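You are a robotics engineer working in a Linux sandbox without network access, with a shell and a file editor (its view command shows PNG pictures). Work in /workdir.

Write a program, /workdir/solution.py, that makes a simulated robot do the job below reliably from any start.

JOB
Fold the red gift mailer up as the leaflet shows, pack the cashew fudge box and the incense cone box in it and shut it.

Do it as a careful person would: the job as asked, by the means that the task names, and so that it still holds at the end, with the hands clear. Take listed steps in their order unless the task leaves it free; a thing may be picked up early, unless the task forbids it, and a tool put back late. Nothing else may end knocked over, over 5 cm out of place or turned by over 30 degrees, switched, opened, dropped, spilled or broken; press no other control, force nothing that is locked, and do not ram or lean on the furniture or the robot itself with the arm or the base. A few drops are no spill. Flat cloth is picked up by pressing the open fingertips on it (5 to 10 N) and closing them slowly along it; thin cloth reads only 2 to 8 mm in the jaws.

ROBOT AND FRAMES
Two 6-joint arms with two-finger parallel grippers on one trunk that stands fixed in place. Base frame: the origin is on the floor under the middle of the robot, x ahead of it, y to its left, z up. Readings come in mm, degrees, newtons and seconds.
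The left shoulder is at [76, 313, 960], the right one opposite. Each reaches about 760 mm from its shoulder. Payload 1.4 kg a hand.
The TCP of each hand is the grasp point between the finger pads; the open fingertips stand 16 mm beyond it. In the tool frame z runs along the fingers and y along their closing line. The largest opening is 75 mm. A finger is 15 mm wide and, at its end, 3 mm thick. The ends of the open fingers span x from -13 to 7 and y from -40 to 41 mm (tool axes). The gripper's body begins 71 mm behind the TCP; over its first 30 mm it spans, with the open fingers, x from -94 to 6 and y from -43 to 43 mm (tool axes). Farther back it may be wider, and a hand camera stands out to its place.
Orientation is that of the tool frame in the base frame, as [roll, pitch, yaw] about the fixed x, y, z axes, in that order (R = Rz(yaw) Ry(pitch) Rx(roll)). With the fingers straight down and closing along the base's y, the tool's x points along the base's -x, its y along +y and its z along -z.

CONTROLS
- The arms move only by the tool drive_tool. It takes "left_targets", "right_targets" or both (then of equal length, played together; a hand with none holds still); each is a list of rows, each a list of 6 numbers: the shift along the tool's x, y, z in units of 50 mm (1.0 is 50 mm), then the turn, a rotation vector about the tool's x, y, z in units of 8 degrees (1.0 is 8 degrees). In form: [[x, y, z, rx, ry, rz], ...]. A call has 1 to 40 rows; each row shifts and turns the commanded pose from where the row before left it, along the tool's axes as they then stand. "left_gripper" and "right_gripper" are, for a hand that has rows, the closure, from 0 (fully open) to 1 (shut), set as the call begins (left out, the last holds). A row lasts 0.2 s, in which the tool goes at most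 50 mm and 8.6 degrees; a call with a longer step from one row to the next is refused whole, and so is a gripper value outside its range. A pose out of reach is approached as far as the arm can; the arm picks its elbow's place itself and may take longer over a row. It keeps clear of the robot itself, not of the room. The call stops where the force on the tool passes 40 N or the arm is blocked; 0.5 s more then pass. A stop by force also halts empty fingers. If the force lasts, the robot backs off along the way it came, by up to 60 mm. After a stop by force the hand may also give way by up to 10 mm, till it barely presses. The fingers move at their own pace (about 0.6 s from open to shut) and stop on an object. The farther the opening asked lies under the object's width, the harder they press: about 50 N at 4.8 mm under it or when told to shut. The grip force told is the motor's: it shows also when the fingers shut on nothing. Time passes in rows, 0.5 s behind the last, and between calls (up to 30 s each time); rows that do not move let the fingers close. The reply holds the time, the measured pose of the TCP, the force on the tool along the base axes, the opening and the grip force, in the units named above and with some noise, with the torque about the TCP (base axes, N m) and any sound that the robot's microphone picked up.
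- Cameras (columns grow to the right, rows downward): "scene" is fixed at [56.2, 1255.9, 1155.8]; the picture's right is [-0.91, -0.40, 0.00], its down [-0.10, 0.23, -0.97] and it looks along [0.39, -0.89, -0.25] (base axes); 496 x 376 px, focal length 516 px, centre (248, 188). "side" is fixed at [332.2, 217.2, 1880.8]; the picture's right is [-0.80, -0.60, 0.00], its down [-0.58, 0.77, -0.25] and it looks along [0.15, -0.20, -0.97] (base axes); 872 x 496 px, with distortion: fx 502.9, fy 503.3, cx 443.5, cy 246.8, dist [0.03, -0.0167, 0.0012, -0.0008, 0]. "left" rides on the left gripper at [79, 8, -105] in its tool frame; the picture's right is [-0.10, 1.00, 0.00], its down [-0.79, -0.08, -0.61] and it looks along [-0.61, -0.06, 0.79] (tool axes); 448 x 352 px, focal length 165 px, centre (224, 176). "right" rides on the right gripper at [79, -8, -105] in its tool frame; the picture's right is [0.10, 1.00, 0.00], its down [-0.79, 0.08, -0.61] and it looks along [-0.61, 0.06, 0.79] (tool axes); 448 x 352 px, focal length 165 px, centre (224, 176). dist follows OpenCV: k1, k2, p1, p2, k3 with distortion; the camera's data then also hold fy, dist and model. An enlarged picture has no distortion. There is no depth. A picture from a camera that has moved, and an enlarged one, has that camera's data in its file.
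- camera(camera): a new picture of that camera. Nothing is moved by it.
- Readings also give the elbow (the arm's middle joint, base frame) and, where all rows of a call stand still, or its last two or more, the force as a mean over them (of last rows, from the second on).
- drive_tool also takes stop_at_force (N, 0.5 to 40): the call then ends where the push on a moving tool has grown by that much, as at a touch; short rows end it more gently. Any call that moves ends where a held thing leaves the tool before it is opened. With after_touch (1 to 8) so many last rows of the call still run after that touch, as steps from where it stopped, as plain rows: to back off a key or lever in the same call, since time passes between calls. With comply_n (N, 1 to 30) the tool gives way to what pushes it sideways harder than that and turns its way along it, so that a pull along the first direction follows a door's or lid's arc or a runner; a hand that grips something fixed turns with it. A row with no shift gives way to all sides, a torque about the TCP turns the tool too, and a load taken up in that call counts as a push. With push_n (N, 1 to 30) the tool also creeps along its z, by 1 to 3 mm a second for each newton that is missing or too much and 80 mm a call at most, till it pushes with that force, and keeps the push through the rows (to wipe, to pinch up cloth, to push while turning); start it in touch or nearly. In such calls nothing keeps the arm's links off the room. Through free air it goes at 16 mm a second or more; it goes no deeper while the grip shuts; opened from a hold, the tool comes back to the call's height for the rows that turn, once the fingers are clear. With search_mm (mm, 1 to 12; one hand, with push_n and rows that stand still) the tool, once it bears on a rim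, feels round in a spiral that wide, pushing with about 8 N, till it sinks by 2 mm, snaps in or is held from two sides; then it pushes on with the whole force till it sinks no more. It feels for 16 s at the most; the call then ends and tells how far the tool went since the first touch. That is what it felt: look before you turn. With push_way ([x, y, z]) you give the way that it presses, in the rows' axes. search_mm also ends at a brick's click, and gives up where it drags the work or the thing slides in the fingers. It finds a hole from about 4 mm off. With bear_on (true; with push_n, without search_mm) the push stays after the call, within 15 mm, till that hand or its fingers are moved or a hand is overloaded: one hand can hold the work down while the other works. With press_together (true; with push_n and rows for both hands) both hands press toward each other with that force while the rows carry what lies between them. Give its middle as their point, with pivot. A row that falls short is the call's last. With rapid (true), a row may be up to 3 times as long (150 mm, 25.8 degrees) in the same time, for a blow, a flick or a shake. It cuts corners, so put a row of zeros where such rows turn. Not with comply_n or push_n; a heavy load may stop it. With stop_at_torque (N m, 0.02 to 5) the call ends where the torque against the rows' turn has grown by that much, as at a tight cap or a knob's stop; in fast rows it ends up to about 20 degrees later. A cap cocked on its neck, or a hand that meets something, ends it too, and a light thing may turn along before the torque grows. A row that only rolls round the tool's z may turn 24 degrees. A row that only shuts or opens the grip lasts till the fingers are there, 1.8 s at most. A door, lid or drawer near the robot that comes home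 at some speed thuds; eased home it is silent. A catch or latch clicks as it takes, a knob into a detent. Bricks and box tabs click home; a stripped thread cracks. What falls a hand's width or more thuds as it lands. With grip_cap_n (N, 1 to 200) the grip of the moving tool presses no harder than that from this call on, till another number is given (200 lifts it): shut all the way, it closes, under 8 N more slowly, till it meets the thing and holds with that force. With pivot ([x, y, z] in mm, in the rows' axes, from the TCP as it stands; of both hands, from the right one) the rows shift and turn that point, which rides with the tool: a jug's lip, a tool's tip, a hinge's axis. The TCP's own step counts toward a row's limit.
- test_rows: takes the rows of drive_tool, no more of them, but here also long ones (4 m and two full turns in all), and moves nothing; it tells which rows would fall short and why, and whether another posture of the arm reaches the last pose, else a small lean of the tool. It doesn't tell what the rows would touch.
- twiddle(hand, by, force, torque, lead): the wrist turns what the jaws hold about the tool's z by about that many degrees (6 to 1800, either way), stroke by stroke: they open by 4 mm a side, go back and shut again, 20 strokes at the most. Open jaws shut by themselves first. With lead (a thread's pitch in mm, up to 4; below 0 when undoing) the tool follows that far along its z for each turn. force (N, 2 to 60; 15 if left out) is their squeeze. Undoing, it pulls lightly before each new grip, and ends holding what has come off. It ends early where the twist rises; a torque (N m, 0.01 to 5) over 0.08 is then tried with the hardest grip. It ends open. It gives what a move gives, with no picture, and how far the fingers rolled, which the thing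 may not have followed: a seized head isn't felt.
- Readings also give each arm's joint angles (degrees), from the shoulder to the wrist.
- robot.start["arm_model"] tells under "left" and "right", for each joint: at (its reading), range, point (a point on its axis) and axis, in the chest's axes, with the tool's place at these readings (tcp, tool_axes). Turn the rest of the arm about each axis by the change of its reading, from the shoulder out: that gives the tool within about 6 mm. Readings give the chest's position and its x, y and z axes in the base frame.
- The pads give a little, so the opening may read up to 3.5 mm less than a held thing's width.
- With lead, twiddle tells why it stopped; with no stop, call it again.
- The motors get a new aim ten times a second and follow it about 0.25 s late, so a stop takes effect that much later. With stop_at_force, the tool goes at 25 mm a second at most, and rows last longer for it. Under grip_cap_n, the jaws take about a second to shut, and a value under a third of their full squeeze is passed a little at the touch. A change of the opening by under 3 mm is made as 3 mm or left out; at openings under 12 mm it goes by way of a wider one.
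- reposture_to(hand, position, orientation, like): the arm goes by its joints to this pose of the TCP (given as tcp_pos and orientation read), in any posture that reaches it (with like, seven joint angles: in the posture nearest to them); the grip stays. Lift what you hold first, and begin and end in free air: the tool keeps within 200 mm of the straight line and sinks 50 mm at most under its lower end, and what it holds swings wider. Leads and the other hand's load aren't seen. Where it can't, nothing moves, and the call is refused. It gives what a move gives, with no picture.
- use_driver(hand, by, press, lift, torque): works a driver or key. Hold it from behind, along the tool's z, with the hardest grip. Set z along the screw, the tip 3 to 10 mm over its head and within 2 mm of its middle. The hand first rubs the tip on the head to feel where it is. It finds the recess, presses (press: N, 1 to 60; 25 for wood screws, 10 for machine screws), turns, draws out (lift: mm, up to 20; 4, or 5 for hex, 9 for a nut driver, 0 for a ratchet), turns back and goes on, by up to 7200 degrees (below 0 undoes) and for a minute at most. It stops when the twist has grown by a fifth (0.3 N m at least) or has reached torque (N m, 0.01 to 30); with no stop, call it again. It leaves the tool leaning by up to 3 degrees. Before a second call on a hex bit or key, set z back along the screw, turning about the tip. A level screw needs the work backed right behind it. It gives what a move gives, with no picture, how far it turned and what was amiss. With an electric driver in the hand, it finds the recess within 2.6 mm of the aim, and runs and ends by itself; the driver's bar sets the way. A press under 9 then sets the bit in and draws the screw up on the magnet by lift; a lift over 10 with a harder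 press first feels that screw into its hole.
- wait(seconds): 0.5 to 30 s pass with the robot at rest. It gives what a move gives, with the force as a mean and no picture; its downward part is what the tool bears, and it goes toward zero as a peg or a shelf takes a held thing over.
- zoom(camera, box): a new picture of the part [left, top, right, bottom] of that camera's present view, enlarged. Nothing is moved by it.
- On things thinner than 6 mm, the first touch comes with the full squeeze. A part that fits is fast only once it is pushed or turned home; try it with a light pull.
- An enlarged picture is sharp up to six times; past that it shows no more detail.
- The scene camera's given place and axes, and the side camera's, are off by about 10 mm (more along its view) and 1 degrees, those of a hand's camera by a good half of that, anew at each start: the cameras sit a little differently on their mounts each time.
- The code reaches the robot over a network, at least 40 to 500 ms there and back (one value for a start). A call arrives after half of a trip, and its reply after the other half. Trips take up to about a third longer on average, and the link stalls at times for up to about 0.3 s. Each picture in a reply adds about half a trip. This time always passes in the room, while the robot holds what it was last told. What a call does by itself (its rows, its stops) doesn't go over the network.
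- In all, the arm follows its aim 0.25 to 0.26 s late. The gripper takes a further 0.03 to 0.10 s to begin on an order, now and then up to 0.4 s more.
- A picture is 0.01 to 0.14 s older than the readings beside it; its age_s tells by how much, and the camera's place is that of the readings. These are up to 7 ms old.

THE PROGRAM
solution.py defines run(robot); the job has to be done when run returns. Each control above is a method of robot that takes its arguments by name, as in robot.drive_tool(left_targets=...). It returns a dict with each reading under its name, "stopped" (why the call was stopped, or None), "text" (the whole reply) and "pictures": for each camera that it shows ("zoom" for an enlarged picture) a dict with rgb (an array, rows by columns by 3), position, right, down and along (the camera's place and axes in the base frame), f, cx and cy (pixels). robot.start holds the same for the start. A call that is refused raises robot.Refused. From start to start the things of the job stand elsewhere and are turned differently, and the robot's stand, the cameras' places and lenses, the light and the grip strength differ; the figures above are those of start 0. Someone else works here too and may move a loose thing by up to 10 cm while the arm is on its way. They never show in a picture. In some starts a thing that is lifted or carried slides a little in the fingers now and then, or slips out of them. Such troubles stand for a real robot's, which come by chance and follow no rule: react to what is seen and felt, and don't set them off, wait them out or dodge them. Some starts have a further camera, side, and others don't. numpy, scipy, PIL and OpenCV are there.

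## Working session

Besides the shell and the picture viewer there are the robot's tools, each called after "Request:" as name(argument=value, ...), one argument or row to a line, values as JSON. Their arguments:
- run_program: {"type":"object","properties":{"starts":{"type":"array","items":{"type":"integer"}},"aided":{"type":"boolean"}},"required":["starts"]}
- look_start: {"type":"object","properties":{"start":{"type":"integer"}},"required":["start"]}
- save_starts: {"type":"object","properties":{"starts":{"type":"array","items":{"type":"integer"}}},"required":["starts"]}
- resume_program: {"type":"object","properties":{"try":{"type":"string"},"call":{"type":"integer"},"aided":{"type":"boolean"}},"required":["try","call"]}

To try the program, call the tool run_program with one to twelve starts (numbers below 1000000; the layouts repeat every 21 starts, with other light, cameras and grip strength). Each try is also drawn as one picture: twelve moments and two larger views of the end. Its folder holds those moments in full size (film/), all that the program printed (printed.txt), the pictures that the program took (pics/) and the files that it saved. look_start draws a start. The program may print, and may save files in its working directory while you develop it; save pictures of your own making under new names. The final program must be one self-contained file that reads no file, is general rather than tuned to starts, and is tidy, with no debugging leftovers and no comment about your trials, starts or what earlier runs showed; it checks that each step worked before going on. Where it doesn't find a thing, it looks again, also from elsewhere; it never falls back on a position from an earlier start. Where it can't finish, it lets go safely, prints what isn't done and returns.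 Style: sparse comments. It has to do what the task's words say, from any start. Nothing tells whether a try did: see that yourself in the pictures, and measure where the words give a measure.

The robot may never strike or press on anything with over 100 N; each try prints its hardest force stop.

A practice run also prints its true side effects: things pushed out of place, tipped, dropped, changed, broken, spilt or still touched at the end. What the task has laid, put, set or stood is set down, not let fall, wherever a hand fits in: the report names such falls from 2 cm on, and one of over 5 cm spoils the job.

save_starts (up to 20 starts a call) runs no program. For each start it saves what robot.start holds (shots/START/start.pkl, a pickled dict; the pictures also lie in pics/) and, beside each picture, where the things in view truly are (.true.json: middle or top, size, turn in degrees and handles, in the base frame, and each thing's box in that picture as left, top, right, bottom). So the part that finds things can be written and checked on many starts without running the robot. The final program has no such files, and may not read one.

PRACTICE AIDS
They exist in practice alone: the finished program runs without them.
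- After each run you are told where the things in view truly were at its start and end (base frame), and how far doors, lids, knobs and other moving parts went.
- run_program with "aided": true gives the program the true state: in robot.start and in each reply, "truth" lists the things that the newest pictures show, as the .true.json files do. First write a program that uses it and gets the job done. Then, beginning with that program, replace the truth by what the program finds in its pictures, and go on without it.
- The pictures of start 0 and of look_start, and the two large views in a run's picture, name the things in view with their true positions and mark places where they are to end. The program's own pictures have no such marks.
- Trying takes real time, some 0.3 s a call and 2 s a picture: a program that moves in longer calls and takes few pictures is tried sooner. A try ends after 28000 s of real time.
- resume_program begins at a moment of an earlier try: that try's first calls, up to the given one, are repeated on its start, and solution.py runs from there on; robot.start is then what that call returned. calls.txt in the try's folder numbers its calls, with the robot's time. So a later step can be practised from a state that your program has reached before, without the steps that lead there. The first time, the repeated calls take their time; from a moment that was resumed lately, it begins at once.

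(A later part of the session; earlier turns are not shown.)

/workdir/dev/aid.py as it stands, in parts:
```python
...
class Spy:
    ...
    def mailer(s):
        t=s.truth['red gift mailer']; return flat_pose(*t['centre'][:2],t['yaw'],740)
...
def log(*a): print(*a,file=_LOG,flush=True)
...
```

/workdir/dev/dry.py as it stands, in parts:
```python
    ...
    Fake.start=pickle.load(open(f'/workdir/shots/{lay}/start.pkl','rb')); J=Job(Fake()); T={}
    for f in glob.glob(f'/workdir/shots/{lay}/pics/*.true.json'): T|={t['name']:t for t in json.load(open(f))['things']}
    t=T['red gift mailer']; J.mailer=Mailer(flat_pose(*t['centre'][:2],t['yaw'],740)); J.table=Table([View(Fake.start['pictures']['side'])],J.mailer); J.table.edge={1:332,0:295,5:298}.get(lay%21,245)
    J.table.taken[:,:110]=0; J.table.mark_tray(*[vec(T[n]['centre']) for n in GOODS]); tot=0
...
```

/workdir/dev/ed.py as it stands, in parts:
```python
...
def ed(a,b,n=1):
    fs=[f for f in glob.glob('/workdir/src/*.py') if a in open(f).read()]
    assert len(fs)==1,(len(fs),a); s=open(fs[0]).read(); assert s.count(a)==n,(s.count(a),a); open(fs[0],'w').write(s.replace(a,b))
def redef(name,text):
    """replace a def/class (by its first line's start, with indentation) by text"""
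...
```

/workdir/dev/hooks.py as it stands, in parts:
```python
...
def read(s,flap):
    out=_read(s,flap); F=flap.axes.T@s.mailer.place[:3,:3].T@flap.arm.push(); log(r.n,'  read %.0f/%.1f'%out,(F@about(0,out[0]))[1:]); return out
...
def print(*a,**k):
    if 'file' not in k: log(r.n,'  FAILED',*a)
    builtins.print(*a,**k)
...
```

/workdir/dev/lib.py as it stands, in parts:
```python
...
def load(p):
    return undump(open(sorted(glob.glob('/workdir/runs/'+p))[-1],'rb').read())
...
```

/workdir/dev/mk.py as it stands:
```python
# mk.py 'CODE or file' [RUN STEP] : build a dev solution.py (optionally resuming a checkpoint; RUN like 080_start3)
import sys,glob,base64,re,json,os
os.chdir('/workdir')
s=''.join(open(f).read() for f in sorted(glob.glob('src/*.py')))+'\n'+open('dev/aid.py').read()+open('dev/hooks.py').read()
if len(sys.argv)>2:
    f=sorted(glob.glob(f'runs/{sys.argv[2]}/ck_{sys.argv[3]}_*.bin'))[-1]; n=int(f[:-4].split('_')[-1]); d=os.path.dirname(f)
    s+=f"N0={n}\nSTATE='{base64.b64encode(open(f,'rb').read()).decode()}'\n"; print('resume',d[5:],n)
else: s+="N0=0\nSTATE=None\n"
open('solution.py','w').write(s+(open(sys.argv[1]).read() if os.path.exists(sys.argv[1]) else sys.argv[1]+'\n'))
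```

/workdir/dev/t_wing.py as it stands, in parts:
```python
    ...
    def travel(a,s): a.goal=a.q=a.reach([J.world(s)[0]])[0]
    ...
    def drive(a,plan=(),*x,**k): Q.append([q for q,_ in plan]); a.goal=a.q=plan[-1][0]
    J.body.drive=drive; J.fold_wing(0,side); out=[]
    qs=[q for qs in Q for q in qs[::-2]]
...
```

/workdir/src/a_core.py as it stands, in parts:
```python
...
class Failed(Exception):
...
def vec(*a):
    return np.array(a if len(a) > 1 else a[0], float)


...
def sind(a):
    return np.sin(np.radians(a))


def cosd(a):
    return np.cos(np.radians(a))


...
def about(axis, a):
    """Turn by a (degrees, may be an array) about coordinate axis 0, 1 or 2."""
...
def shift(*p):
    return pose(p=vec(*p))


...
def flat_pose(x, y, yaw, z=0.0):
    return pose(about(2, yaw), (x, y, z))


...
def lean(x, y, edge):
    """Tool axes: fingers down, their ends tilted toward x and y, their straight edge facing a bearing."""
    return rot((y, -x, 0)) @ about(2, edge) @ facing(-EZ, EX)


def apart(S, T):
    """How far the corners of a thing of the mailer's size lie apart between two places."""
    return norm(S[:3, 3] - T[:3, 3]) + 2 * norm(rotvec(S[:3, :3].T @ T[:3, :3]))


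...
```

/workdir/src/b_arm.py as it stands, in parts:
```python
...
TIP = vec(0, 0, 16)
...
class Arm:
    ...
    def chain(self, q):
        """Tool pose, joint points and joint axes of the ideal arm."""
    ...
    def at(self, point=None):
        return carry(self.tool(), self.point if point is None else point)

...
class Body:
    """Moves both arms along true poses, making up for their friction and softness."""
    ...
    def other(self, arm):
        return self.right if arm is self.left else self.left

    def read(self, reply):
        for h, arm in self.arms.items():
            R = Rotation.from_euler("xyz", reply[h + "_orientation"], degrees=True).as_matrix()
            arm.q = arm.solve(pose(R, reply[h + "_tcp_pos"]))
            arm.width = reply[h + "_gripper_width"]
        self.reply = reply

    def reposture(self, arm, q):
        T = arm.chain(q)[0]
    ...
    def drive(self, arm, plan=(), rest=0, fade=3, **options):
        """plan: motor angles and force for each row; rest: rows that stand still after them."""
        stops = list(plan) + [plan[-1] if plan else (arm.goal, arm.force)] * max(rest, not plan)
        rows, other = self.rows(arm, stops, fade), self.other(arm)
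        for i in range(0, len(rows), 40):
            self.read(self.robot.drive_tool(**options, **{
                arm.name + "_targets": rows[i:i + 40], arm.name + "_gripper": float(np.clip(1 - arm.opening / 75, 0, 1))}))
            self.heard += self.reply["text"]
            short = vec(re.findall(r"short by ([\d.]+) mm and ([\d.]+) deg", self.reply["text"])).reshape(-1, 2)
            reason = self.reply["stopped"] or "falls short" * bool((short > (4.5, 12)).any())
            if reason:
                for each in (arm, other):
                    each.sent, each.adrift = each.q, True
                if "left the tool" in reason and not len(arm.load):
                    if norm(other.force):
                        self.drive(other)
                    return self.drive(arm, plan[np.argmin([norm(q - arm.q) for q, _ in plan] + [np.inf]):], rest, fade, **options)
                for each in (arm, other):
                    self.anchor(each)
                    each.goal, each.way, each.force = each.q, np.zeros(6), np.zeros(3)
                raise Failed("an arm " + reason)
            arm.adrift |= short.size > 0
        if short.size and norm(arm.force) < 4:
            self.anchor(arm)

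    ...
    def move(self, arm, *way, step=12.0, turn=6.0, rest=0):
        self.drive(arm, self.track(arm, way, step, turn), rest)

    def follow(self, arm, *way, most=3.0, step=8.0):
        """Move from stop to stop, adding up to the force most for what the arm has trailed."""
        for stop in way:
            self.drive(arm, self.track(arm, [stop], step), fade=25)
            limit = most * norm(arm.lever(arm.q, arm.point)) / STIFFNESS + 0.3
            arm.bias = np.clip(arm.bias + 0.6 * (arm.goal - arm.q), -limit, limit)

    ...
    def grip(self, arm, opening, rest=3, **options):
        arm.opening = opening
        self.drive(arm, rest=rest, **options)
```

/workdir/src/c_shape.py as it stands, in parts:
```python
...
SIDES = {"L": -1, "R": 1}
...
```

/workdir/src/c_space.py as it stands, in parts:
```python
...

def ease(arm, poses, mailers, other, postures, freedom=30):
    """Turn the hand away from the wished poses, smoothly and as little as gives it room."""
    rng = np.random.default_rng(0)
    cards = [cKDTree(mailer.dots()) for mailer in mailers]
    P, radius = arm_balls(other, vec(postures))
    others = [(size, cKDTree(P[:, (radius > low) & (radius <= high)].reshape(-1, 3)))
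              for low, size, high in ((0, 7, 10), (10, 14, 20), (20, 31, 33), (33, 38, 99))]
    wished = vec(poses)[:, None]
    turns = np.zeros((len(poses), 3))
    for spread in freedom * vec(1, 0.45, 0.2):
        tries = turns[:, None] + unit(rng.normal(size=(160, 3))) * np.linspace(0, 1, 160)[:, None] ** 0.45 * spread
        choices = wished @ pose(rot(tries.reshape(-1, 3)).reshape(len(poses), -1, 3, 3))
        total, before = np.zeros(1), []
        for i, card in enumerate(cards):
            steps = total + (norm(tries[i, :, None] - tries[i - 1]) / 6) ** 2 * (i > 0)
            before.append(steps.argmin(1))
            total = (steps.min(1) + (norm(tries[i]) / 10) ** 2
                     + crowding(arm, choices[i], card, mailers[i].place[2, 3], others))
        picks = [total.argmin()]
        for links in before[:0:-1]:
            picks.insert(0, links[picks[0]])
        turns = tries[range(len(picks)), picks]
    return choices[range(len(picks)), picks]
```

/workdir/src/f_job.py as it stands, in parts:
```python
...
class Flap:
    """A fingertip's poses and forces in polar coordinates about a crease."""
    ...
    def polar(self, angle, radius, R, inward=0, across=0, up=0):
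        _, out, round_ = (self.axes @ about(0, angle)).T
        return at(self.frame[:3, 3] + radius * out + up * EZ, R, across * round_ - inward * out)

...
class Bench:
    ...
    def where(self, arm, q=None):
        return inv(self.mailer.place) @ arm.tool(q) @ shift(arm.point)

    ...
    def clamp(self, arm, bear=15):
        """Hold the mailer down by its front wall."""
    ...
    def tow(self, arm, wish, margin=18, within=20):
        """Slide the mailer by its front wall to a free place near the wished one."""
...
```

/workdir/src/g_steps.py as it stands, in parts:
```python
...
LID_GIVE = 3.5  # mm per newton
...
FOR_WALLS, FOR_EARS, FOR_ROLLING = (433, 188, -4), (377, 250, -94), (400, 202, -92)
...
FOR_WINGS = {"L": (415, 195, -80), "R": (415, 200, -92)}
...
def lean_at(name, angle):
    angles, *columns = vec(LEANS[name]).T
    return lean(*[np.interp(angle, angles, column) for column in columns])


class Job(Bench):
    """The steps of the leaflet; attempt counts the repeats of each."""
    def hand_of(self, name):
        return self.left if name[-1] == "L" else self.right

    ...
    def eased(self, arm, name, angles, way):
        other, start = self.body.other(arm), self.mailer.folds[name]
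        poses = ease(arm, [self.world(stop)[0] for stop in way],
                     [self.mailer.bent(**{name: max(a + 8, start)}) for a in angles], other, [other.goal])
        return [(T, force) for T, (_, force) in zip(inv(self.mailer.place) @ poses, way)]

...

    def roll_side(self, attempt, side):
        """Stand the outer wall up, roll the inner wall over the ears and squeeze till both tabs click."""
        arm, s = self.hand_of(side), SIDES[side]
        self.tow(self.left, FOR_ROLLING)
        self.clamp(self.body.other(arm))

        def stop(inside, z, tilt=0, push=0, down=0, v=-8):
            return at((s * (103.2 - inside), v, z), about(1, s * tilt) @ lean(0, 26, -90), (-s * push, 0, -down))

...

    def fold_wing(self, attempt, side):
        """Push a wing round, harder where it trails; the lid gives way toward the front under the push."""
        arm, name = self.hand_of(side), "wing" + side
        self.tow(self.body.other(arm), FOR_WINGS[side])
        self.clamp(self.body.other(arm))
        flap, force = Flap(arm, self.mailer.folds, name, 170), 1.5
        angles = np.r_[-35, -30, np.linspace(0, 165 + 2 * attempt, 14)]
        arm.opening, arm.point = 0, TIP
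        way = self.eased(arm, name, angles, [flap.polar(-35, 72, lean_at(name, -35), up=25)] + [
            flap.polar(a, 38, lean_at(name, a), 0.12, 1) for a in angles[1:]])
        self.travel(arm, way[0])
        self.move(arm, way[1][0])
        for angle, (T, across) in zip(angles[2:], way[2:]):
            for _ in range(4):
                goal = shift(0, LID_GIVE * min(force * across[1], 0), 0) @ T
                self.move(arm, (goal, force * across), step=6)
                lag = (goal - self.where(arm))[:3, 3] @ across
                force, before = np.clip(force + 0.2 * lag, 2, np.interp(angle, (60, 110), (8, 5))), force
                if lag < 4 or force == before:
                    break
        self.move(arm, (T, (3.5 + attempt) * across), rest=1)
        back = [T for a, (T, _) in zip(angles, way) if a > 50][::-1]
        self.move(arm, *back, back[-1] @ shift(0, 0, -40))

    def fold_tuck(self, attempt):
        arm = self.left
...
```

```bash
cd /workdir && cat dev/ed.py; grep -n "body.read\|\.heard" src/*.py; python3 - <<'E'
exec(open('/workdir/dev/ed.py').read())
ed("def ease(arm, poses, mailers, other, postures, freedom=30):","def ease(arm, poses, mailers, other, postures):")
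ed("for spread in freedom * vec(1, 0.45, 0.2):","for spread in (9, 4, 2):")
ed("""            self.heard += self.reply["text"]
""","")
ed("""        self.reply = reply
""","""        self.reply = reply
        self.heard += reply["text"]
""")
redef('roll_side','''    def prop_back(self, arm, name):
        """Push the lid forward by a wing till the back wall is upright."""
        def stop(wall, angle, radius, **push):
            return Flap(arm, self.mailer.folds | {"B": wall}, name, 170).polar(angle, radius, lean_at(name, -30), **push)

        start, arm.opening, arm.point = self.mailer.folds["B"], 0, TIP
        self.travel(arm, stop(start, -25, 72, up=25))
        self.move(arm, stop(start, -25, 38), *[stop(85, -8, 32), stop(97, -8, 32, across=3)] * 2, stop(82, -25, 38),
                  stop(82, -25, 72, up=25), step=7)

    def roll_side(self, attempt, side):
        """Stand the outer wall up, roll the inner wall over the ears and squeeze till both tabs click."""
        arm, s = self.hand_of(side), SIDES[side]
        self.tow(self.left, FOR_ROLLING)
        self.clamp(self.body.other(arm))
        folds = self.mailer.folds
        if folds["B"] < 79 + 5 * attempt:
            self.prop_back(arm, "wing" + side)

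        def stop(inside, z, tilt=0, push=0, down=0, v=-8):
            return at((s * (103.2 - inside), v, z), about(1, s * tilt) @ lean(0, 26, -90), (-s * push, 0, -down))

        def jaws(opening, finger=s):
            arm.opening, arm.point = opening, vec(0, finger * opening / 2, 16)

        low, tilt = np.clip(folds["outer" + side], 25, 55) - 11, 12 * (s > 0)
        if folds["top" + side] + folds["inner" + side] < 65:
            jaws(56)
            self.travel(arm, stop(-145, 110, 25))
            self.move(arm, stop(-146 * cosd(low - 3), 146 * sind(low - 3), 28), stop(-116 * cosd(low), 116 * sind(low), 28),
                      stop(-76, 82, 28, 0.3, -0.3), stop(-44, 100, 24, 0.6), stop(-8, 105, 18, 1, 0.5), step=9)
            self.follow(arm, stop(10, 104, 14, 2.2, 2), stop(24, 98, 8 + tilt / 2, 2.8, 3.5), stop(35, 88, 4 + tilt, 2, 4),
                        stop(41, 76, tilt, 1, 4), stop(42, 65, tilt, 0, 4), most=5, step=5)
        else:
            jaws(70, -s)
            self.travel(arm, stop(-95, 60, 42))
            self.move(arm, stop(-55, 35, 42), stop(-35, 40, 42, 0.5), stop(-4, 54, 40, 3), step=7)
            jaws(46, -s)
            self.move(arm, stop(-3, 52, 35, 3), stop(-3, 50, 16, 2, 2), turn=3)
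        for a in (115, 135, 150, 162):
            jaws(11 + 35 * sind(a))
            self.move(arm, stop(8 + 35 * sind(a), 68 + 35 * cosd(a), tilt * sind(a), 0, 4 * sind(a)), rest=1, step=5)
        self.body.heard, arm.point = "", TIP
        for z in (19, 35) * 5:
            stuck, arm.opening = z < 20 and arm.width > 12, 28
            self.move(arm, stop(5, z, down=2 * stuck, v=-2), step=8, rest=1)
            self.body.grip(arm, 8, 5)
            self.move(arm, stop(3.5, z - 8, down=11, v=-2), step=3, rest=1)
            self.move(arm, stop(3.5, z - 4, v=-2))
            if self.body.heard.count("click") > 1:
                break
        self.body.grip(arm, 36)
        self.move(arm, stop(3.5, 85, v=-8), stop(-25, 115, v=-35))
''')
redef('fold_wing','''    def fold_wing(self, attempt, side):
        """Break a wing's crease, let the lid spring back, then push the wing right round, harder where it trails."""
        arm, name = self.hand_of(side), "wing" + side
        self.tow(self.body.other(arm), FOR_WINGS[side])
        self.clamp(self.body.other(arm))
        flap, angles = Flap(arm, self.mailer.folds, name, 170), np.r_[-35, -30, np.linspace(0, 167 + 2 * attempt, 14)]
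        arm.opening, arm.point = 0, TIP
        way = self.eased(arm, name, angles, [flap.polar(-35, 72, lean_at(name, -35), up=25)] + [
            flap.polar(a, 38, lean_at(name, a), 0.12, 1) for a in angles[1:]])
        self.travel(arm, way[0])
        self.move(arm, way[1][0])
        for stroke in (way[2:8], way[3:]):
            force = 1.5
            for angle, (T, across) in zip(angles[2:], stroke):
                for _ in range(4):
                    goal = shift(0, LID_GIVE * min(force * across[1], 0), 0) @ T
                    self.move(arm, (goal, force * across), step=6)
                    lag = (goal - self.where(arm))[:3, 3] @ across
                    force, before = np.clip(force + 0.2 * lag, 2, np.interp(angle, (50, 100), (8, 5))), force
                    if lag < 4 or force == before:
                        break
            self.move(arm, (goal, (4 + attempt) * across), rest=1)
            self.move(arm, *[T for T, _ in stroke[:0:-1]])
        self.move(arm, self.where(arm, arm.goal) @ shift(0, 0, -40))
''')
E
python3 - <<'E'
import pickle; s=pickle.load(open('/workdir/shots/3/start.pkl','rb')); print(list(s.keys()))
E
cat src/d_sight.py | sed -n 1,130p
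```

```text
import glob
def ed(a,b,n=1):
    fs=[f for f in glob.glob('/workdir/src/*.py') if a in open(f).read()]
    assert len(fs)==1,(len(fs),a); s=open(fs[0]).read(); assert s.count(a)==n,(s.count(a),a); open(fs[0],'w').write(s.replace(a,b))
def redef(name,text):
    """replace a def/class (by its first line's start, with indentation) by text"""
    import re
    for f in glob.glob('/workdir/src/*.py'):
        s=open(f).read(); m=re.search(r'^( *)(def|class) '+name+r'\b',s,re.M)
        if m:
            e=re.search(r'\n+(?= {0,%d}\S)|\n*\Z'%len(m[1]),s[m.end():]); open(f,'w').write(s[:m.start()]+text.strip('\n')+s[m.end()+e.start():]); return
    assert 0,name
src/b_arm.py:154:        self.heard = ""
src/b_arm.py:206:            self.heard += self.reply["text"]
src/g_steps.py:265:        self.body.heard, arm.point = "", TIP
src/g_steps.py:272:            if self.body.heard.count("click") > 1:
['stopped', 'text', 'clock', 'left_tcp_pos', 'left_orientation', 'left_wrist_force', 'left_ft_torque', 'left_gripper_width', 'left_gripper_force', 'left_joint angles', 'left_elbow', 'right_tcp_pos', 'right_orientation', 'right_wrist_force', 'right_ft_torque', 'right_gripper_width', 'right_gripper_force', 'right_joint angles', 'right_elbow', 'chest position', 'chest axes', 'pictures', 'arm_model']


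# ------------------------------------------------------------------- sight

class Mailer:
    def __init__(self, place, folds=None):
        self.place = place
        self.folds = dict.fromkeys(CREASES, 0.0) | (folds or {})

    def bent(self, **folds):
        return Mailer(self.place, self.folds | folds)

    def poses(self):
        return panel_poses(self.folds, self.place)

    def dots(self, names=PANELS):
        poses = self.poses()
        return np.concatenate([carry(poses[name], PANEL_DOTS[name]) for name in names])


def rim_points():
    """Points along the panels' edges: panel number, place, direction and whether the brown flutes show there."""
    rows = []
    for i, (name, (_, hinge, axis, outline)) in enumerate(PANELS.items()):
        for a, b in zip(outline, np.roll(outline, -1, 0)):
            n = max(1, int(norm(b - a) / 5))
            for p in a + np.outer(np.arange(n) + 0.5, b - a) / n:
                cut = name[:3] in ("ear", "win", "tuc") and norm(np.cross(p - hinge, axis)) > 1.5 or p[1] < -124
                if abs(p[0]) < 234 or not 18 < abs(p[1]) < 46:
                    rows.append((i, p, unit(b - a), cut))
    return [np.array(column) for column in zip(*rows)]


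def panel_map():
    numbers = np.full((641, 641), 255, np.uint8)
    for i, panel in enumerate(PANELS.values()):
        cv2.fillPoly(numbers, [np.int32(8 * (panel[3][:, :2] + 320))], i, shift=3)
    return numbers


RIM_PANEL, RIM, RIM_WAY, RIM_CUT = rim_points()
PANEL_MAP = panel_map()


def on_panels(poses, panel, points, w=1):
    T = np.array([poses[name] for name in PANELS])[panel]
    return (T[:, :3, :3] @ points[..., None])[..., 0] + w * T[:, :3, 3]


def redness(rgb):
    r, g, b = np.moveaxis(rgb, -1, 0)
    return (r - 1.6 * g + 0.6 * np.minimum(b, g)) / (r + g + b + 30)


def sample(image, xy, outside=0):
    xy = np.float32(np.clip(xy, -9, 9999))
    return cv2.remap(image, xy.reshape(-1, xy.shape[-2], 2), None, cv2.INTER_LINEAR,
                     borderValue=outside).reshape(xy.shape[:-1] + image.shape[2:])


class View:
    def __init__(self, picture):
        self.rgb = np.float32(picture["rgb"])
        self.f = picture["f"]
        self.centre = vec(picture["cx"], picture["cy"]) - 0.5
        self.T = pose(facing(picture["along"], picture["right"]), picture["position"])
        self.hidden = np.zeros(self.rgb.shape[:2], np.uint8)
        self.doubt = 4.0

    def project(self, P, T=None):
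        d = carry(inv(self.T if T is None else T), P)
        return d[..., :2] / np.maximum(d[..., 2:], 1e-3) * self.f + self.centre

    def rays(self, xy):
        xy = (vec(xy) - self.centre) / self.f
        return np.concatenate([xy, np.ones_like(xy[..., :1])], -1) @ self.T[:3, :3].T

    def paint(self, image, corners, convex=False):
        """Fill a polygon or a convex body, cut off just ahead of the camera."""
        d = carry(inv(self.T), corners)
        ahead = d[:, 2] > 8
        if not ahead.all():
            pairs = np.argwhere(np.outer(ahead, ~ahead)) if convex else [(i - 1, i) for i in range(len(d))]
            kept = []
            for i, j in pairs:
                if ahead[i]:
                    kept.append(d[i])
                if ahead[i] != ahead[j]:
                    kept.append(d[i] + (d[j] - d[i]) * (8 - d[i, 2]) / (d[j, 2] - d[i, 2]))
            d = vec(kept)
        if len(d):
            xy = np.int32(8 * (d[:, :2] / d[:, 2:] * self.f + self.centre))
            cv2.fillPoly(image, [cv2.convexHull(xy) if convex else xy], 255, shift=3)

    def hide(self, parts, margin):
        self.hidden[:] = 0
        for part in parts:
            self.paint(self.hidden, part, convex=True)
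        self.hidden = cv2.dilate(self.hidden, np.ones((2 * margin + 1,) * 2, np.uint8))

    def sees(self, xy):
        return sample(self.hidden, xy, 255) == 0

    def depth(self, poses, xy):
        """How far ahead the mailer lies at each pixel."""
        T = inv(np.array([poses[name] for name in PANELS]))
        eye, ray = T[:, :3] @ self.T[:, 3], np.tensordot(self.rays(xy), T[:, :3, :3], (-1, -1))
        depth = -eye[:, 2] / (ray[..., 2] + 1e-12)
        u, v = (np.clip(eye[:, i] + depth * ray[..., i] + 320.5, 0, 640).astype(int) for i in (0, 1))
        return np.where((PANEL_MAP[v, u] == np.arange(len(T))) & (depth > 0), depth, np.inf).min(-1)

    def rim(self, poses):
        """Visible edges: panel number, point, pixel, outward direction and whether no card lies behind."""
        faces = [RIM + (0, 0, z) for z in (CARD / 2, -CARD / 2)]
        P = [on_panels(poses, RIM_PANEL, p) for p in faces]
        x = [self.project(p) for p in P]
        along = unit(self.project(P[0] + on_panels(poses, RIM_PANEL, RIM_WAY, 0)) - x[0])
        n = along[:, ::-1] * (1, -1)
        out = self.project(P[0] + on_panels(poses, RIM_PANEL, np.cross(RIM_WAY, EZ), 0)) - x[0]
        n *= np.sign((out * n).sum(1))[:, None]
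        thick = ((x[0] - x[1]) * n).sum(1)
        upper, outer = ((thick > 0) != RIM_CUT)[:, None], np.where(thick[:, None] > 0, *x)
        k = np.flatnonzero(self.sees(outer))
        behind = (self.depth(poses, outer[k, None] + vec(1.5, 4, 6)[:, None] * n[k, None])
                  - carry(inv(self.T), P[0][k])[:, 2:]).min(1)
        k, behind = k[behind > 12], behind[behind > 12]
        solid = np.isfinite(self.depth(poses, outer[k] - (np.abs(thick[k, None]) + 2.5) * n[k]))
        k = k[solid]
        return RIM_PANEL[k], np.where(upper, *faces)[k], np.where(upper, *x)[k], n[k], np.isinf(behind[solid])
```

```bash
cd /workdir && python3 - <<'E'
exec(open('/workdir/dev/ed.py').read())
ed("for stroke in (way[2:8], way[3:]):","for stroke, most in ((way[2:8], 8), (way[3:], 5.5)):")
ed("for angle, (T, across) in zip(angles[2:], stroke):","for T, across in stroke:")
ed("np.interp(angle, (50, 100), (8, 5))","most")
ed("""                  stop(82, -25, 72, up=25), step=7)
""","""                  stop(82, -25, 72, up=25), step=7)
        self.mailer.folds["B"] = max(start, 82)
""")
E
cat > dev/dry_extra.py <<'E'
if os.environ.get('SPRUNG'):
    _rs=Job.roll_side
    def roll_side(s,a,side):
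        s.mailer.folds.update({'B':74,'outer'+side:52,'top'+side:34,'inner'+side:73} if os.environ['SPRUNG']=='1' else {'B':74}); _rs(s,a,side)
    Job.roll_side=roll_side
E
SPRUNG=1 FROM=11 STOP=14 SHOW=11 EYE='(-1,-.15,.25)' python3 dev/dry.py 7 -v; SPRUNG=2 FROM=11 STOP=14 PERT=1 python3 dev/dry.py 1 5 14;  SPRUNG=1 FROM=11 STOP=14 PERT=2 python3 dev/dry.py 0 19 14
```

```text
7 11 lock the right wall [400. 202.] 56s 19c 1l
7 12 fold the left wall up [400. 202.] 40s 13c 2l
7 13 lock the left wall [400. 202.] 39s 15c 0l card=(-10,lf2,wingL,prop_back)
7 total 137s
1 13 FAILED a place is beyond the left arm's reach ['roll_side:4', 'roll_side:1666', 'prop_back:1654', 'travel:1318', 'reach:249']
5 13 lock the left wall [400. 202.] card=(-10,lf2,wingL,prop_back)
14 13 lock the left wall [400. 202.] card=(-10,lf2,wingL,prop_back)
19 13 lock the left wall [400. 202.] card=(-10,lf2,wingL,prop_back)
14 13 FAILED a place is beyond the left arm's reach ['roll_side:4', 'roll_side:1666', 'prop_back:1654', 'travel:1318', 'reach:249']
```

View /tmp/m.png

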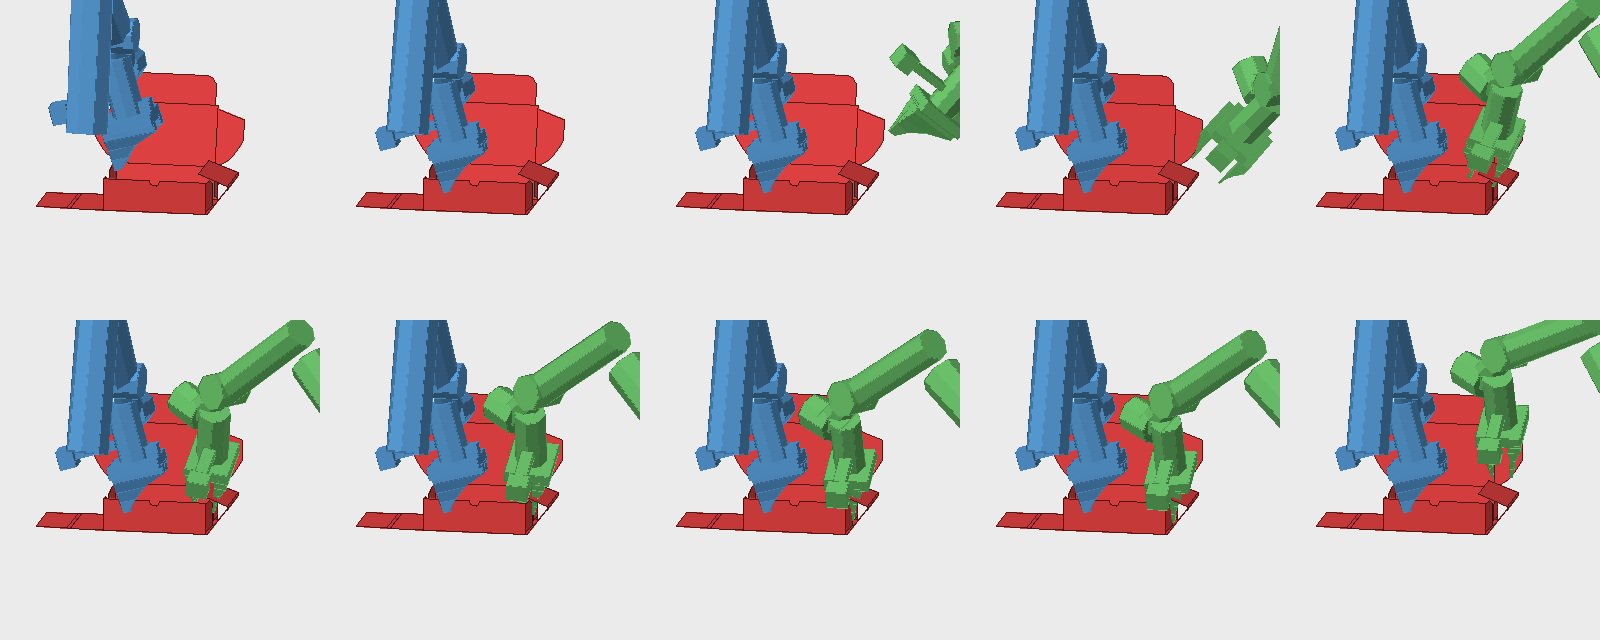

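```bash
cd /workdir && python3 - <<'E'
exec(open('/workdir/dev/ed.py').read())
ed('''        if folds["B"] < 79 + 5 * attempt:
            self.prop_back(arm, "wing" + side)''','''        if side == "R" and folds["B"] < 79 + 5 * attempt:
            self.prop_back(arm, "wingR")''')
import json,glob
P={}
for lay in range(21):
    T={}
    for f in glob.glob(f'/workdir/shots/{lay}/pics/*.true.json'): T|={t['name']:t for t in json.load(open(f))['things']}
    t=T['red gift mailer']; P[lay]=(*t['centre'][:2],t['yaw'])
open('dev/force.py','w').write(f"PLACES={P}\n"+'''TRIES=4; DONE=set()
def layout():
    global LAY
    if 'LAY' not in globals(): LAY=min(PLACES,key=lambda k:apart(flat_pose(*PLACES[k],740),J.mailer.place)); log('layout',LAY,FORCE.get(LAY))
    return LAY
def forced(kind):
    if J.step and (kind,J.step) in FORCE.get(layout(),()) and (kind,J.step) not in DONE: DONE.add((kind,J.step)); return True
_grip=Body.grip; _swing=Body.swing
def grip(s,arm,opening,*a,**k):
    if opening==8 and forced('roll'): raise Failed('FORCED roll')
    _grip(s,arm,opening,*a,**k)
def swing(s,arm,*stops):
    if J.step: layout()
    if len(arm.load) and forced('drop'):
        f={14:.5,15:.75}[J.step]; S=vec([arm.goal,*stops]); P=arm.chain(S)[0][:,1,3]; y=P[0]+f*(P[-1]-P[0]); k=int(np.argmax(P>y))
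        _swing(s,arm,*S[1:k],S[k-1]+(S[k]-S[k-1])*(y-P[k-1])/(P[k]-P[k-1])); _grip(s,arm,70); _grip(s,arm,0,6); raise Failed('FORCED drop')
    _swing(s,arm,*stops)
Body.grip=grip; Body.swing=swing
''')
E
(cat dev/force.py; echo "FORCE={4:[('roll',11)],6:[('roll',11),('drop',14)],9:[('roll',13)],10:[('roll',13),('drop',15)],13:[('drop',14),('drop',15)],16:[('roll',11)]}") > /tmp/code.py; python3 dev/mk.py /tmp/code.py; FROM=6 PERT=3 python3 dev/dry.py 1 15 2
```

```text
15 10 fold the right wall up [376. 246.] beam=(5,cam,crease_side)Traceback (most recent call last):
  File "<stdin>", line 10, in <module>
KeyError: 'red gift mailer'
cat: dev/force.py: No such file or directory
```

```bash
cd /workdir && ls shots | tr '\n' ' '; python3 - <<'E'
import json,glob,os
P={}
for n in sorted(map(int,os.listdir('/workdir/shots'))):
    T={}
    for f in glob.glob(f'/workdir/shots/{n}/pics/*.true.json'): T|={t['name']:t for t in json.load(open(f))['things']}
    if 'red gift mailer' in T: t=T['red gift mailer']; P[n%21]=(*t['centre'][:2],t['yaw'])
P[20]=(474,186,-21); print(len(P))
open('dev/force.py','w').write(f"PLACES={P}\n"+'''TRIES=4; DONE=set()
def layout():
    global LAY
    if 'LAY' not in globals(): LAY=min(PLACES,key=lambda k:apart(flat_pose(*PLACES[k],740),J.mailer.place)); log('layout',LAY,FORCE.get(LAY))
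    return LAY
def forced(kind):
    if J.step and (kind,J.step) in FORCE.get(layout(),()) and (kind,J.step) not in DONE: DONE.add((kind,J.step)); return True
_grip=Body.grip; _swing=Body.swing
def grip(s,arm,opening,*a,**k):
    if opening==8 and forced('roll'): raise Failed('FORCED roll')
    _grip(s,arm,opening,*a,**k)
def swing(s,arm,*stops):
    if J.step: layout()
    if len(arm.load) and forced('drop'):
        f={14:.5,15:.75}[J.step]; S=vec([arm.goal,*stops]); P=arm.chain(S)[0][:,1,3]; y=P[0]+f*(P[-1]-P[0]); k=int(np.argmax(P>y))
        _swing(s,arm,*S[1:k],S[k-1]+(S[k]-S[k-1])*(y-P[k-1])/(P[k]-P[k-1])); _grip(s,arm,70); _grip(s,arm,0,6); raise Failed('FORCED drop')
    _swing(s,arm,*stops)
Body.grip=grip; Body.swing=swing
''')
E
(cat dev/force.py; echo "FORCE={4:[('roll',11)],6:[('roll',11),('drop',14)],9:[('roll',13)],10:[('roll',13),('drop',15)],13:[('drop',14),('drop',15)],16:[('roll',11)]}") > /tmp/code.py; python3 dev/mk.py /tmp/code.py; python3 -c "
for s in (316,317,319,321,324,325,328,330,331,320,333,323): print(s,s%21,end='; ')"; cd /tmp && python3 -c "exec(open('/workdir/solution.py').read()); print('ok')"; grep -n 'side == "R" and folds' /workdir/src/g_steps.py
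```

```text
0 1 10 1001 1002 1003 1004 1005 1006 11 12 13 14 15 16 17 18 19 2 21 22 23 24 25 26 27 28 29 3 30 4 5 500000 500001 500002 6 7 8 9 999999 21
316 1; 317 2; 319 4; 321 6; 324 9; 325 10; 328 13; 330 15; 331 16; 320 5; 333 18; 323 8; 260:        if side == "R" and folds["B"] < 79 + 5 * attempt:Traceback (most recent call last):
  File "<string>", line 1, in <module>
    exec(open('/workdir/solution.py').read()); print('ok')
                                               ~~~~~^^^^^^
  File "<string>", line 2055, in print
NameError: name 'r' is not defined. Did you mean: 're'?
```

Request:
run_program(
  starts=[316,317,319,321,324,325,328,330,331,320,333,323],
  aided=true,
)

```text
start 316: the program ran to its end; ended at 1271 s after 595 calls; force stops 0; side effects: none; picture: runs/086_start316/film.png
truly, at the start (base frame, mm): red gift mailer middle [571.0, 233.0, 741.0], turned 50.0 degrees; cashew fudge box middle [582.0, -180.0, 753.0], turned -15.0 degrees; red gift mailer inside top [568.0, 235.0, 743.0], turned 50.0 degrees; incense cone box middle [602.0, -90.0, 752.0], turned -10.0 degrees; red gift mailer tuck flap middle [361.0, 406.0, 741.0], turned to -0.0 degrees (shut 90.0, open 0.0); red gift mailer lid middle [429.0, 350.0, 741.0], turned to 0.0 degrees (shut 90.0, open 0.0); red gift mailer left lid wing middle [355.0, 262.0, 741.0], turned to 0.0 degrees (shut 90.0, open 0.0); red gift mailer right lid wing middle [502.0, 440.0, 741.0], turned to 0.0 degrees (shut 90.0, open 0.0); red gift mailer back wall middle [499.0, 292.0, 741.0], turned to -0.0 degrees (shut 90.0, open 0.0); red gift mailer left back ear middle [419.0, 193.0, 741.0], turned to 0.0 degrees (shut 90.0, open 0.0); red gift mailer right back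 ear middle [582.0, 389.0, 741.0], turned to 0.0 degrees (shut 90.0, open 0.0)
truly, at the end (base frame, mm): red gift mailer middle [450.0, 194.0, 741.0], turned -11.0 degrees; cashew fudge box middle [468.0, 222.0, 752.0], turned 170.0 degrees; red gift mailer inside top [451.0, 198.0, 743.0], turned -11.0 degrees; incense cone box middle [456.0, 163.0, 751.0], turned 171.0 degrees; red gift mailer left wall top middle [352.0, 214.0, 805.0], turned to 81.0 degrees (shut 90.0, open 0.0); red gift mailer left back ear middle [358.0, 246.0, 771.0], turned to 89.6 degrees (shut 90.0, open 0.0); red gift mailer left outer wall middle [348.0, 214.0, 773.0], turned to 89.6 degrees (shut 90.0, open 0.0); red gift mailer left lid wing middle [363.0, 212.0, 779.0], turned to 96.6 degrees (shut 90.0, open 0.0); red gift mailer left inner wall middle [355.0, 213.0, 775.0], turned to 98.3 degrees (shut 90.0, open 0.0); red gift mailer left front ear middle [345.0, 180.0, 772.0], turned to 89.5 degrees (shut 90.0, open 0.0); red gift mailer lid middle [450.0, 194.0, 802.0], turned to 91.2 degrees (shut 90.0, open 0.0); red gift mailer back wall middle [462.0, 254.0, 773.0], turned to 91.0 degrees (shut 90.0, open 0.0); red gift mailer tuck flap middle [438.0, 136.0, 772.0], turned to 88.4 degrees (shut 90.0, open 0.0); red gift mailer front wall middle [438.0, 133.0, 773.0], turned to 89.3 degrees (shut 90.0, open 0.0); red gift mailer right wall top middle [548.0, 174.0, 805.0], turned to 81.1 degrees (shut 90.0, open 0.0); red gift mailer right lid wing middle [537.0, 177.0, 779.0], turned to 97.4 degrees (shut 90.0, open 0.0)
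truly, parts that move: red gift mailer tuck flap turns from 90 (shut) to 0 (open) degrees: -0 at the start, -0 to 115.7 on the way, 88.4 at the end; red gift mailer lid turns from 90 (shut) to 0 (open) degrees: 0 at the start, -7.2 to 91.2 on the way, 91.2 at the end; red gift mailer left lid wing turns from 90 (shut) to 0 (open) degrees: 0 at the start, 0 to 172 on the way, 96.6 at the end; red gift mailer right lid wing turns from 90 (shut) to 0 (open) degrees: 0 at the start, 0 to 172 on the way, 97.4 at the end; red gift mailer back wall turns from 90 (shut) to 0 (open) degrees: -0 at the start, -0 to 155.3 on the way, 91 at the end; red gift mailer left back ear turns from 90 (shut) to 0 (open) degrees: 0 at the start, -52.9 to 158.6 on the way, 89.6 at the end; red gift mailer right back ear turns from 90 (shut) to 0 (open) degrees: 0 at the start, -52.9 to 147.1 on the way, 89.5 at the end; red gift mailer left outer wall turns from 90 (shut) to 0 (open) degrees: 0 at the start, -0.3 to 90.4 on the way, 89.6 at the end
pack the incense cone box: the box is not in the mailer
pack the incense cone box: the box is not to be seen

start 317: the program ran to its end; ended at 1064 s after 592 calls; force stops 0; side effects: none; picture: runs/086_start317/film.png
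truly, at the start (base frame, mm): red gift mailer middle [480.0, 270.0, 741.0], turned 43.0 degrees; cashew fudge box middle [402.0, -98.0, 753.0], turned -134.0 degrees; red gift mailer inside top [477.0, 273.0, 743.0], turned 43.0 degrees; incense cone box middle [471.0, -160.0, 752.0], turned -129.0 degrees; red gift mailer left back ear middle [324.0, 251.0, 741.0], turned to 0.0 degrees (shut 90.0, open 0.0); red gift mailer left outer wall middle [380.0, 178.0, 741.0], turned to 0.0 degrees (shut 90.0, open 0.0); red gift mailer left wall top middle [355.0, 155.0, 741.0], turned to 0.0 degrees (shut 90.0, open 0.0); red gift mailer left inner wall middle [330.0, 132.0, 741.0], turned to 0.0 degrees (shut 90.0, open 0.0); red gift mailer back wall middle [417.0, 338.0, 741.0], turned to -0.0 degrees (shut 90.0, open 0.0); red gift mailer left lid wing middle [269.0, 328.0, 741.0], turned to 0.0 degrees (shut 90.0, open 0.0); red gift mailer left front ear middle [448.0, 116.0, 741.0], turned to -0.0 degrees (shut 90.0, open 0.0); red gift mailer lid middle [355.0, 406.0, 741.0], turned to 0.0 degrees (shut 90.0, open 0.0); red gift mailer front wall middle [543.0, 202.0, 741.0], turned to 0.0 degrees (shut 90.0, open 0.0); red gift mailer right back ear middle [511.0, 424.0, 741.0], turned to 0.0 degrees (shut 90.0, open 0.0); red gift mailer tuck flap middle [295.0, 470.0, 741.0], turned to -0.0 degrees (shut 90.0, open 0.0); red gift mailer right outer wall middle [579.0, 361.0, 741.0], turned to 0.0 degrees (shut 90.0, open 0.0)
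truly, at the end (base frame, mm): red gift mailer middle [440.0, 188.0, 741.0], turned -11.0 degrees; cashew fudge box middle [457.0, 214.0, 752.0], turned -10.0 degrees; red gift mailer inside top [440.0, 192.0, 743.0], turned -11.0 degrees; incense cone box middle [439.0, 158.0, 751.0], turned -10.0 degrees; red gift mailer left wall top middle [341.0, 206.0, 805.0], turned to 80.5 degrees (shut 90.0, open 0.0); red gift mailer left back ear middle [348.0, 239.0, 771.0], turned to 89.6 degrees (shut 90.0, open 0.0); red gift mailer left lid wing middle [351.0, 205.0, 779.0], turned to 93.9 degrees (shut 90.0, open 0.0); red gift mailer left outer wall middle [338.0, 207.0, 773.0], turned to 89.6 degrees (shut 90.0, open 0.0); red gift mailer left inner wall middle [345.0, 206.0, 775.0], turned to 98.8 degrees (shut 90.0, open 0.0); red gift mailer left front ear middle [335.0, 173.0, 772.0], turned to 89.5 degrees (shut 90.0, open 0.0); red gift mailer lid middle [440.0, 188.0, 802.0], turned to 91.0 degrees (shut 90.0, open 0.0); red gift mailer back wall middle [451.0, 248.0, 773.0], turned to 91.2 degrees (shut 90.0, open 0.0); red gift mailer tuck flap middle [429.0, 130.0, 772.0], turned to 88.6 degrees (shut 90.0, open 0.0); red gift mailer front wall middle [428.0, 127.0, 773.0], turned to 89.2 degrees (shut 90.0, open 0.0); gold gift tray middle [435.0, -128.0, 746.0], turned -132.0 degrees; red gift mailer right wall top middle [538.0, 169.0, 805.0], turned to 80.7 degrees (shut 90.0, open 0.0)
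truly, parts that move: red gift mailer left back ear turns from 90 (shut) to 0 (open) degrees: 0 at the start, -69.7 to 159.4 on the way, 89.6 at the end; red gift mailer left outer wall turns from 90 (shut) to 0 (open) degrees: 0 at the start, 0 to 90.4 on the way, 89.6 at the end; red gift mailer left wall top turns from 90 (shut) to 0 (open) degrees: 0 at the start, -0.1 to 99.5 on the way, 80.5 at the end; red gift mailer left inner wall turns from 90 (shut) to 0 (open) degrees: 0 at the start, 0 to 110.8 on the way, 98.8 at the end; red gift mailer back wall turns from 90 (shut) to 0 (open) degrees: -0 at the start, -0 to 158.6 on the way, 91.2 at the end; red gift mailer left lid wing turns from 90 (shut) to 0 (open) degrees: 0 at the start, 0 to 172 on the way, 93.9 at the end; red gift mailer left front ear turns from 90 (shut) to 0 (open) degrees: -0 at the start, -27.6 to 164.5 on the way, 89.5 at the end; red gift mailer lid turns from 90 (shut) to 0 (open) degrees: 0 at the start, -6.3 to 91 on the way, 91 at the end

start 319: the program ran to its end; ended at 1135 s after 630 calls; force stops 0; side effects: none; picture: runs/086_start319/film.png
truly, at the start (base frame, mm): red gift mailer middle [405.0, 277.0, 741.0], turned -39.0 degrees; cashew fudge box middle [380.0, -206.0, 753.0], turned 1.0 degrees; red gift mailer inside top [407.0, 280.0, 743.0], turned -39.0 degrees; incense cone box middle [376.0, -113.0, 752.0], turned 6.0 degrees; red gift mailer front wall middle [347.0, 204.0, 741.0], turned to 0.0 degrees (shut 90.0, open 0.0); red gift mailer left front ear middle [248.0, 285.0, 741.0], turned to -0.0 degrees (shut 90.0, open 0.0); red gift mailer right front ear middle [446.0, 125.0, 741.0], turned to -0.0 degrees (shut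 90.0, open 0.0); red gift mailer left outer wall middle [300.0, 361.0, 741.0], turned to 0.0 degrees (shut 90.0, open 0.0); red gift mailer left wall top middle [273.0, 383.0, 741.0], turned to 0.0 degrees (shut 90.0, open 0.0); red gift mailer right outer wall middle [510.0, 192.0, 741.0], turned to 0.0 degrees (shut 90.0, open 0.0); red gift mailer left inner wall middle [246.0, 405.0, 741.0], turned to 0.0 degrees (shut 90.0, open 0.0); gold gift tray middle [378.0, -161.0, 746.0], turned 3.0 degrees; red gift mailer back wall middle [464.0, 349.0, 741.0], turned to -0.0 degrees (shut 90.0, open 0.0); red gift mailer right wall top middle [537.0, 170.0, 741.0], turned to 0.0 degrees (shut 90.0, open 0.0); red gift mailer left back ear middle [364.0, 428.0, 741.0], turned to 0.0 degrees (shut 90.0, open 0.0); red gift mailer right inner wall middle [564.0, 148.0, 741.0], turned to 0.0 degrees (shut 90.0, open 0.0)
truly, at the end (base frame, mm): red gift mailer middle [422.0, 194.0, 741.0], turned -11.0 degrees; cashew fudge box middle [449.0, 220.0, 752.0], turned 167.0 degrees; red gift mailer inside top [423.0, 198.0, 743.0], turned -11.0 degrees; incense cone box middle [428.0, 164.0, 751.0], turned 170.0 degrees; red gift mailer left wall top middle [324.0, 214.0, 805.0], turned to 82.1 degrees (shut 90.0, open 0.0); red gift mailer left back ear middle [331.0, 247.0, 771.0], turned to 89.6 degrees (shut 90.0, open 0.0); red gift mailer left lid wing middle [333.0, 213.0, 779.0], turned to 93.7 degrees (shut 90.0, open 0.0); red gift mailer left outer wall middle [321.0, 215.0, 773.0], turned to 89.6 degrees (shut 90.0, open 0.0); red gift mailer left inner wall middle [328.0, 214.0, 774.0], turned to 97.2 degrees (shut 90.0, open 0.0); red gift mailer left front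 ear middle [317.0, 181.0, 772.0], turned to 89.5 degrees (shut 90.0, open 0.0); red gift mailer lid middle [422.0, 195.0, 802.0], turned to 91.0 degrees (shut 90.0, open 0.0); red gift mailer back wall middle [434.0, 254.0, 773.0], turned to 91.2 degrees (shut 90.0, open 0.0); red gift mailer tuck flap middle [410.0, 137.0, 772.0], turned to 88.6 degrees (shut 90.0, open 0.0); red gift mailer front wall middle [410.0, 134.0, 773.0], turned to 89.2 degrees (shut 90.0, open 0.0); gold gift tray middle [386.0, -154.0, 746.0], turned 3.0 degrees; red gift mailer right wall top middle [520.0, 174.0, 805.0], turned to 81.7 degrees (shut 90.0, open 0.0)
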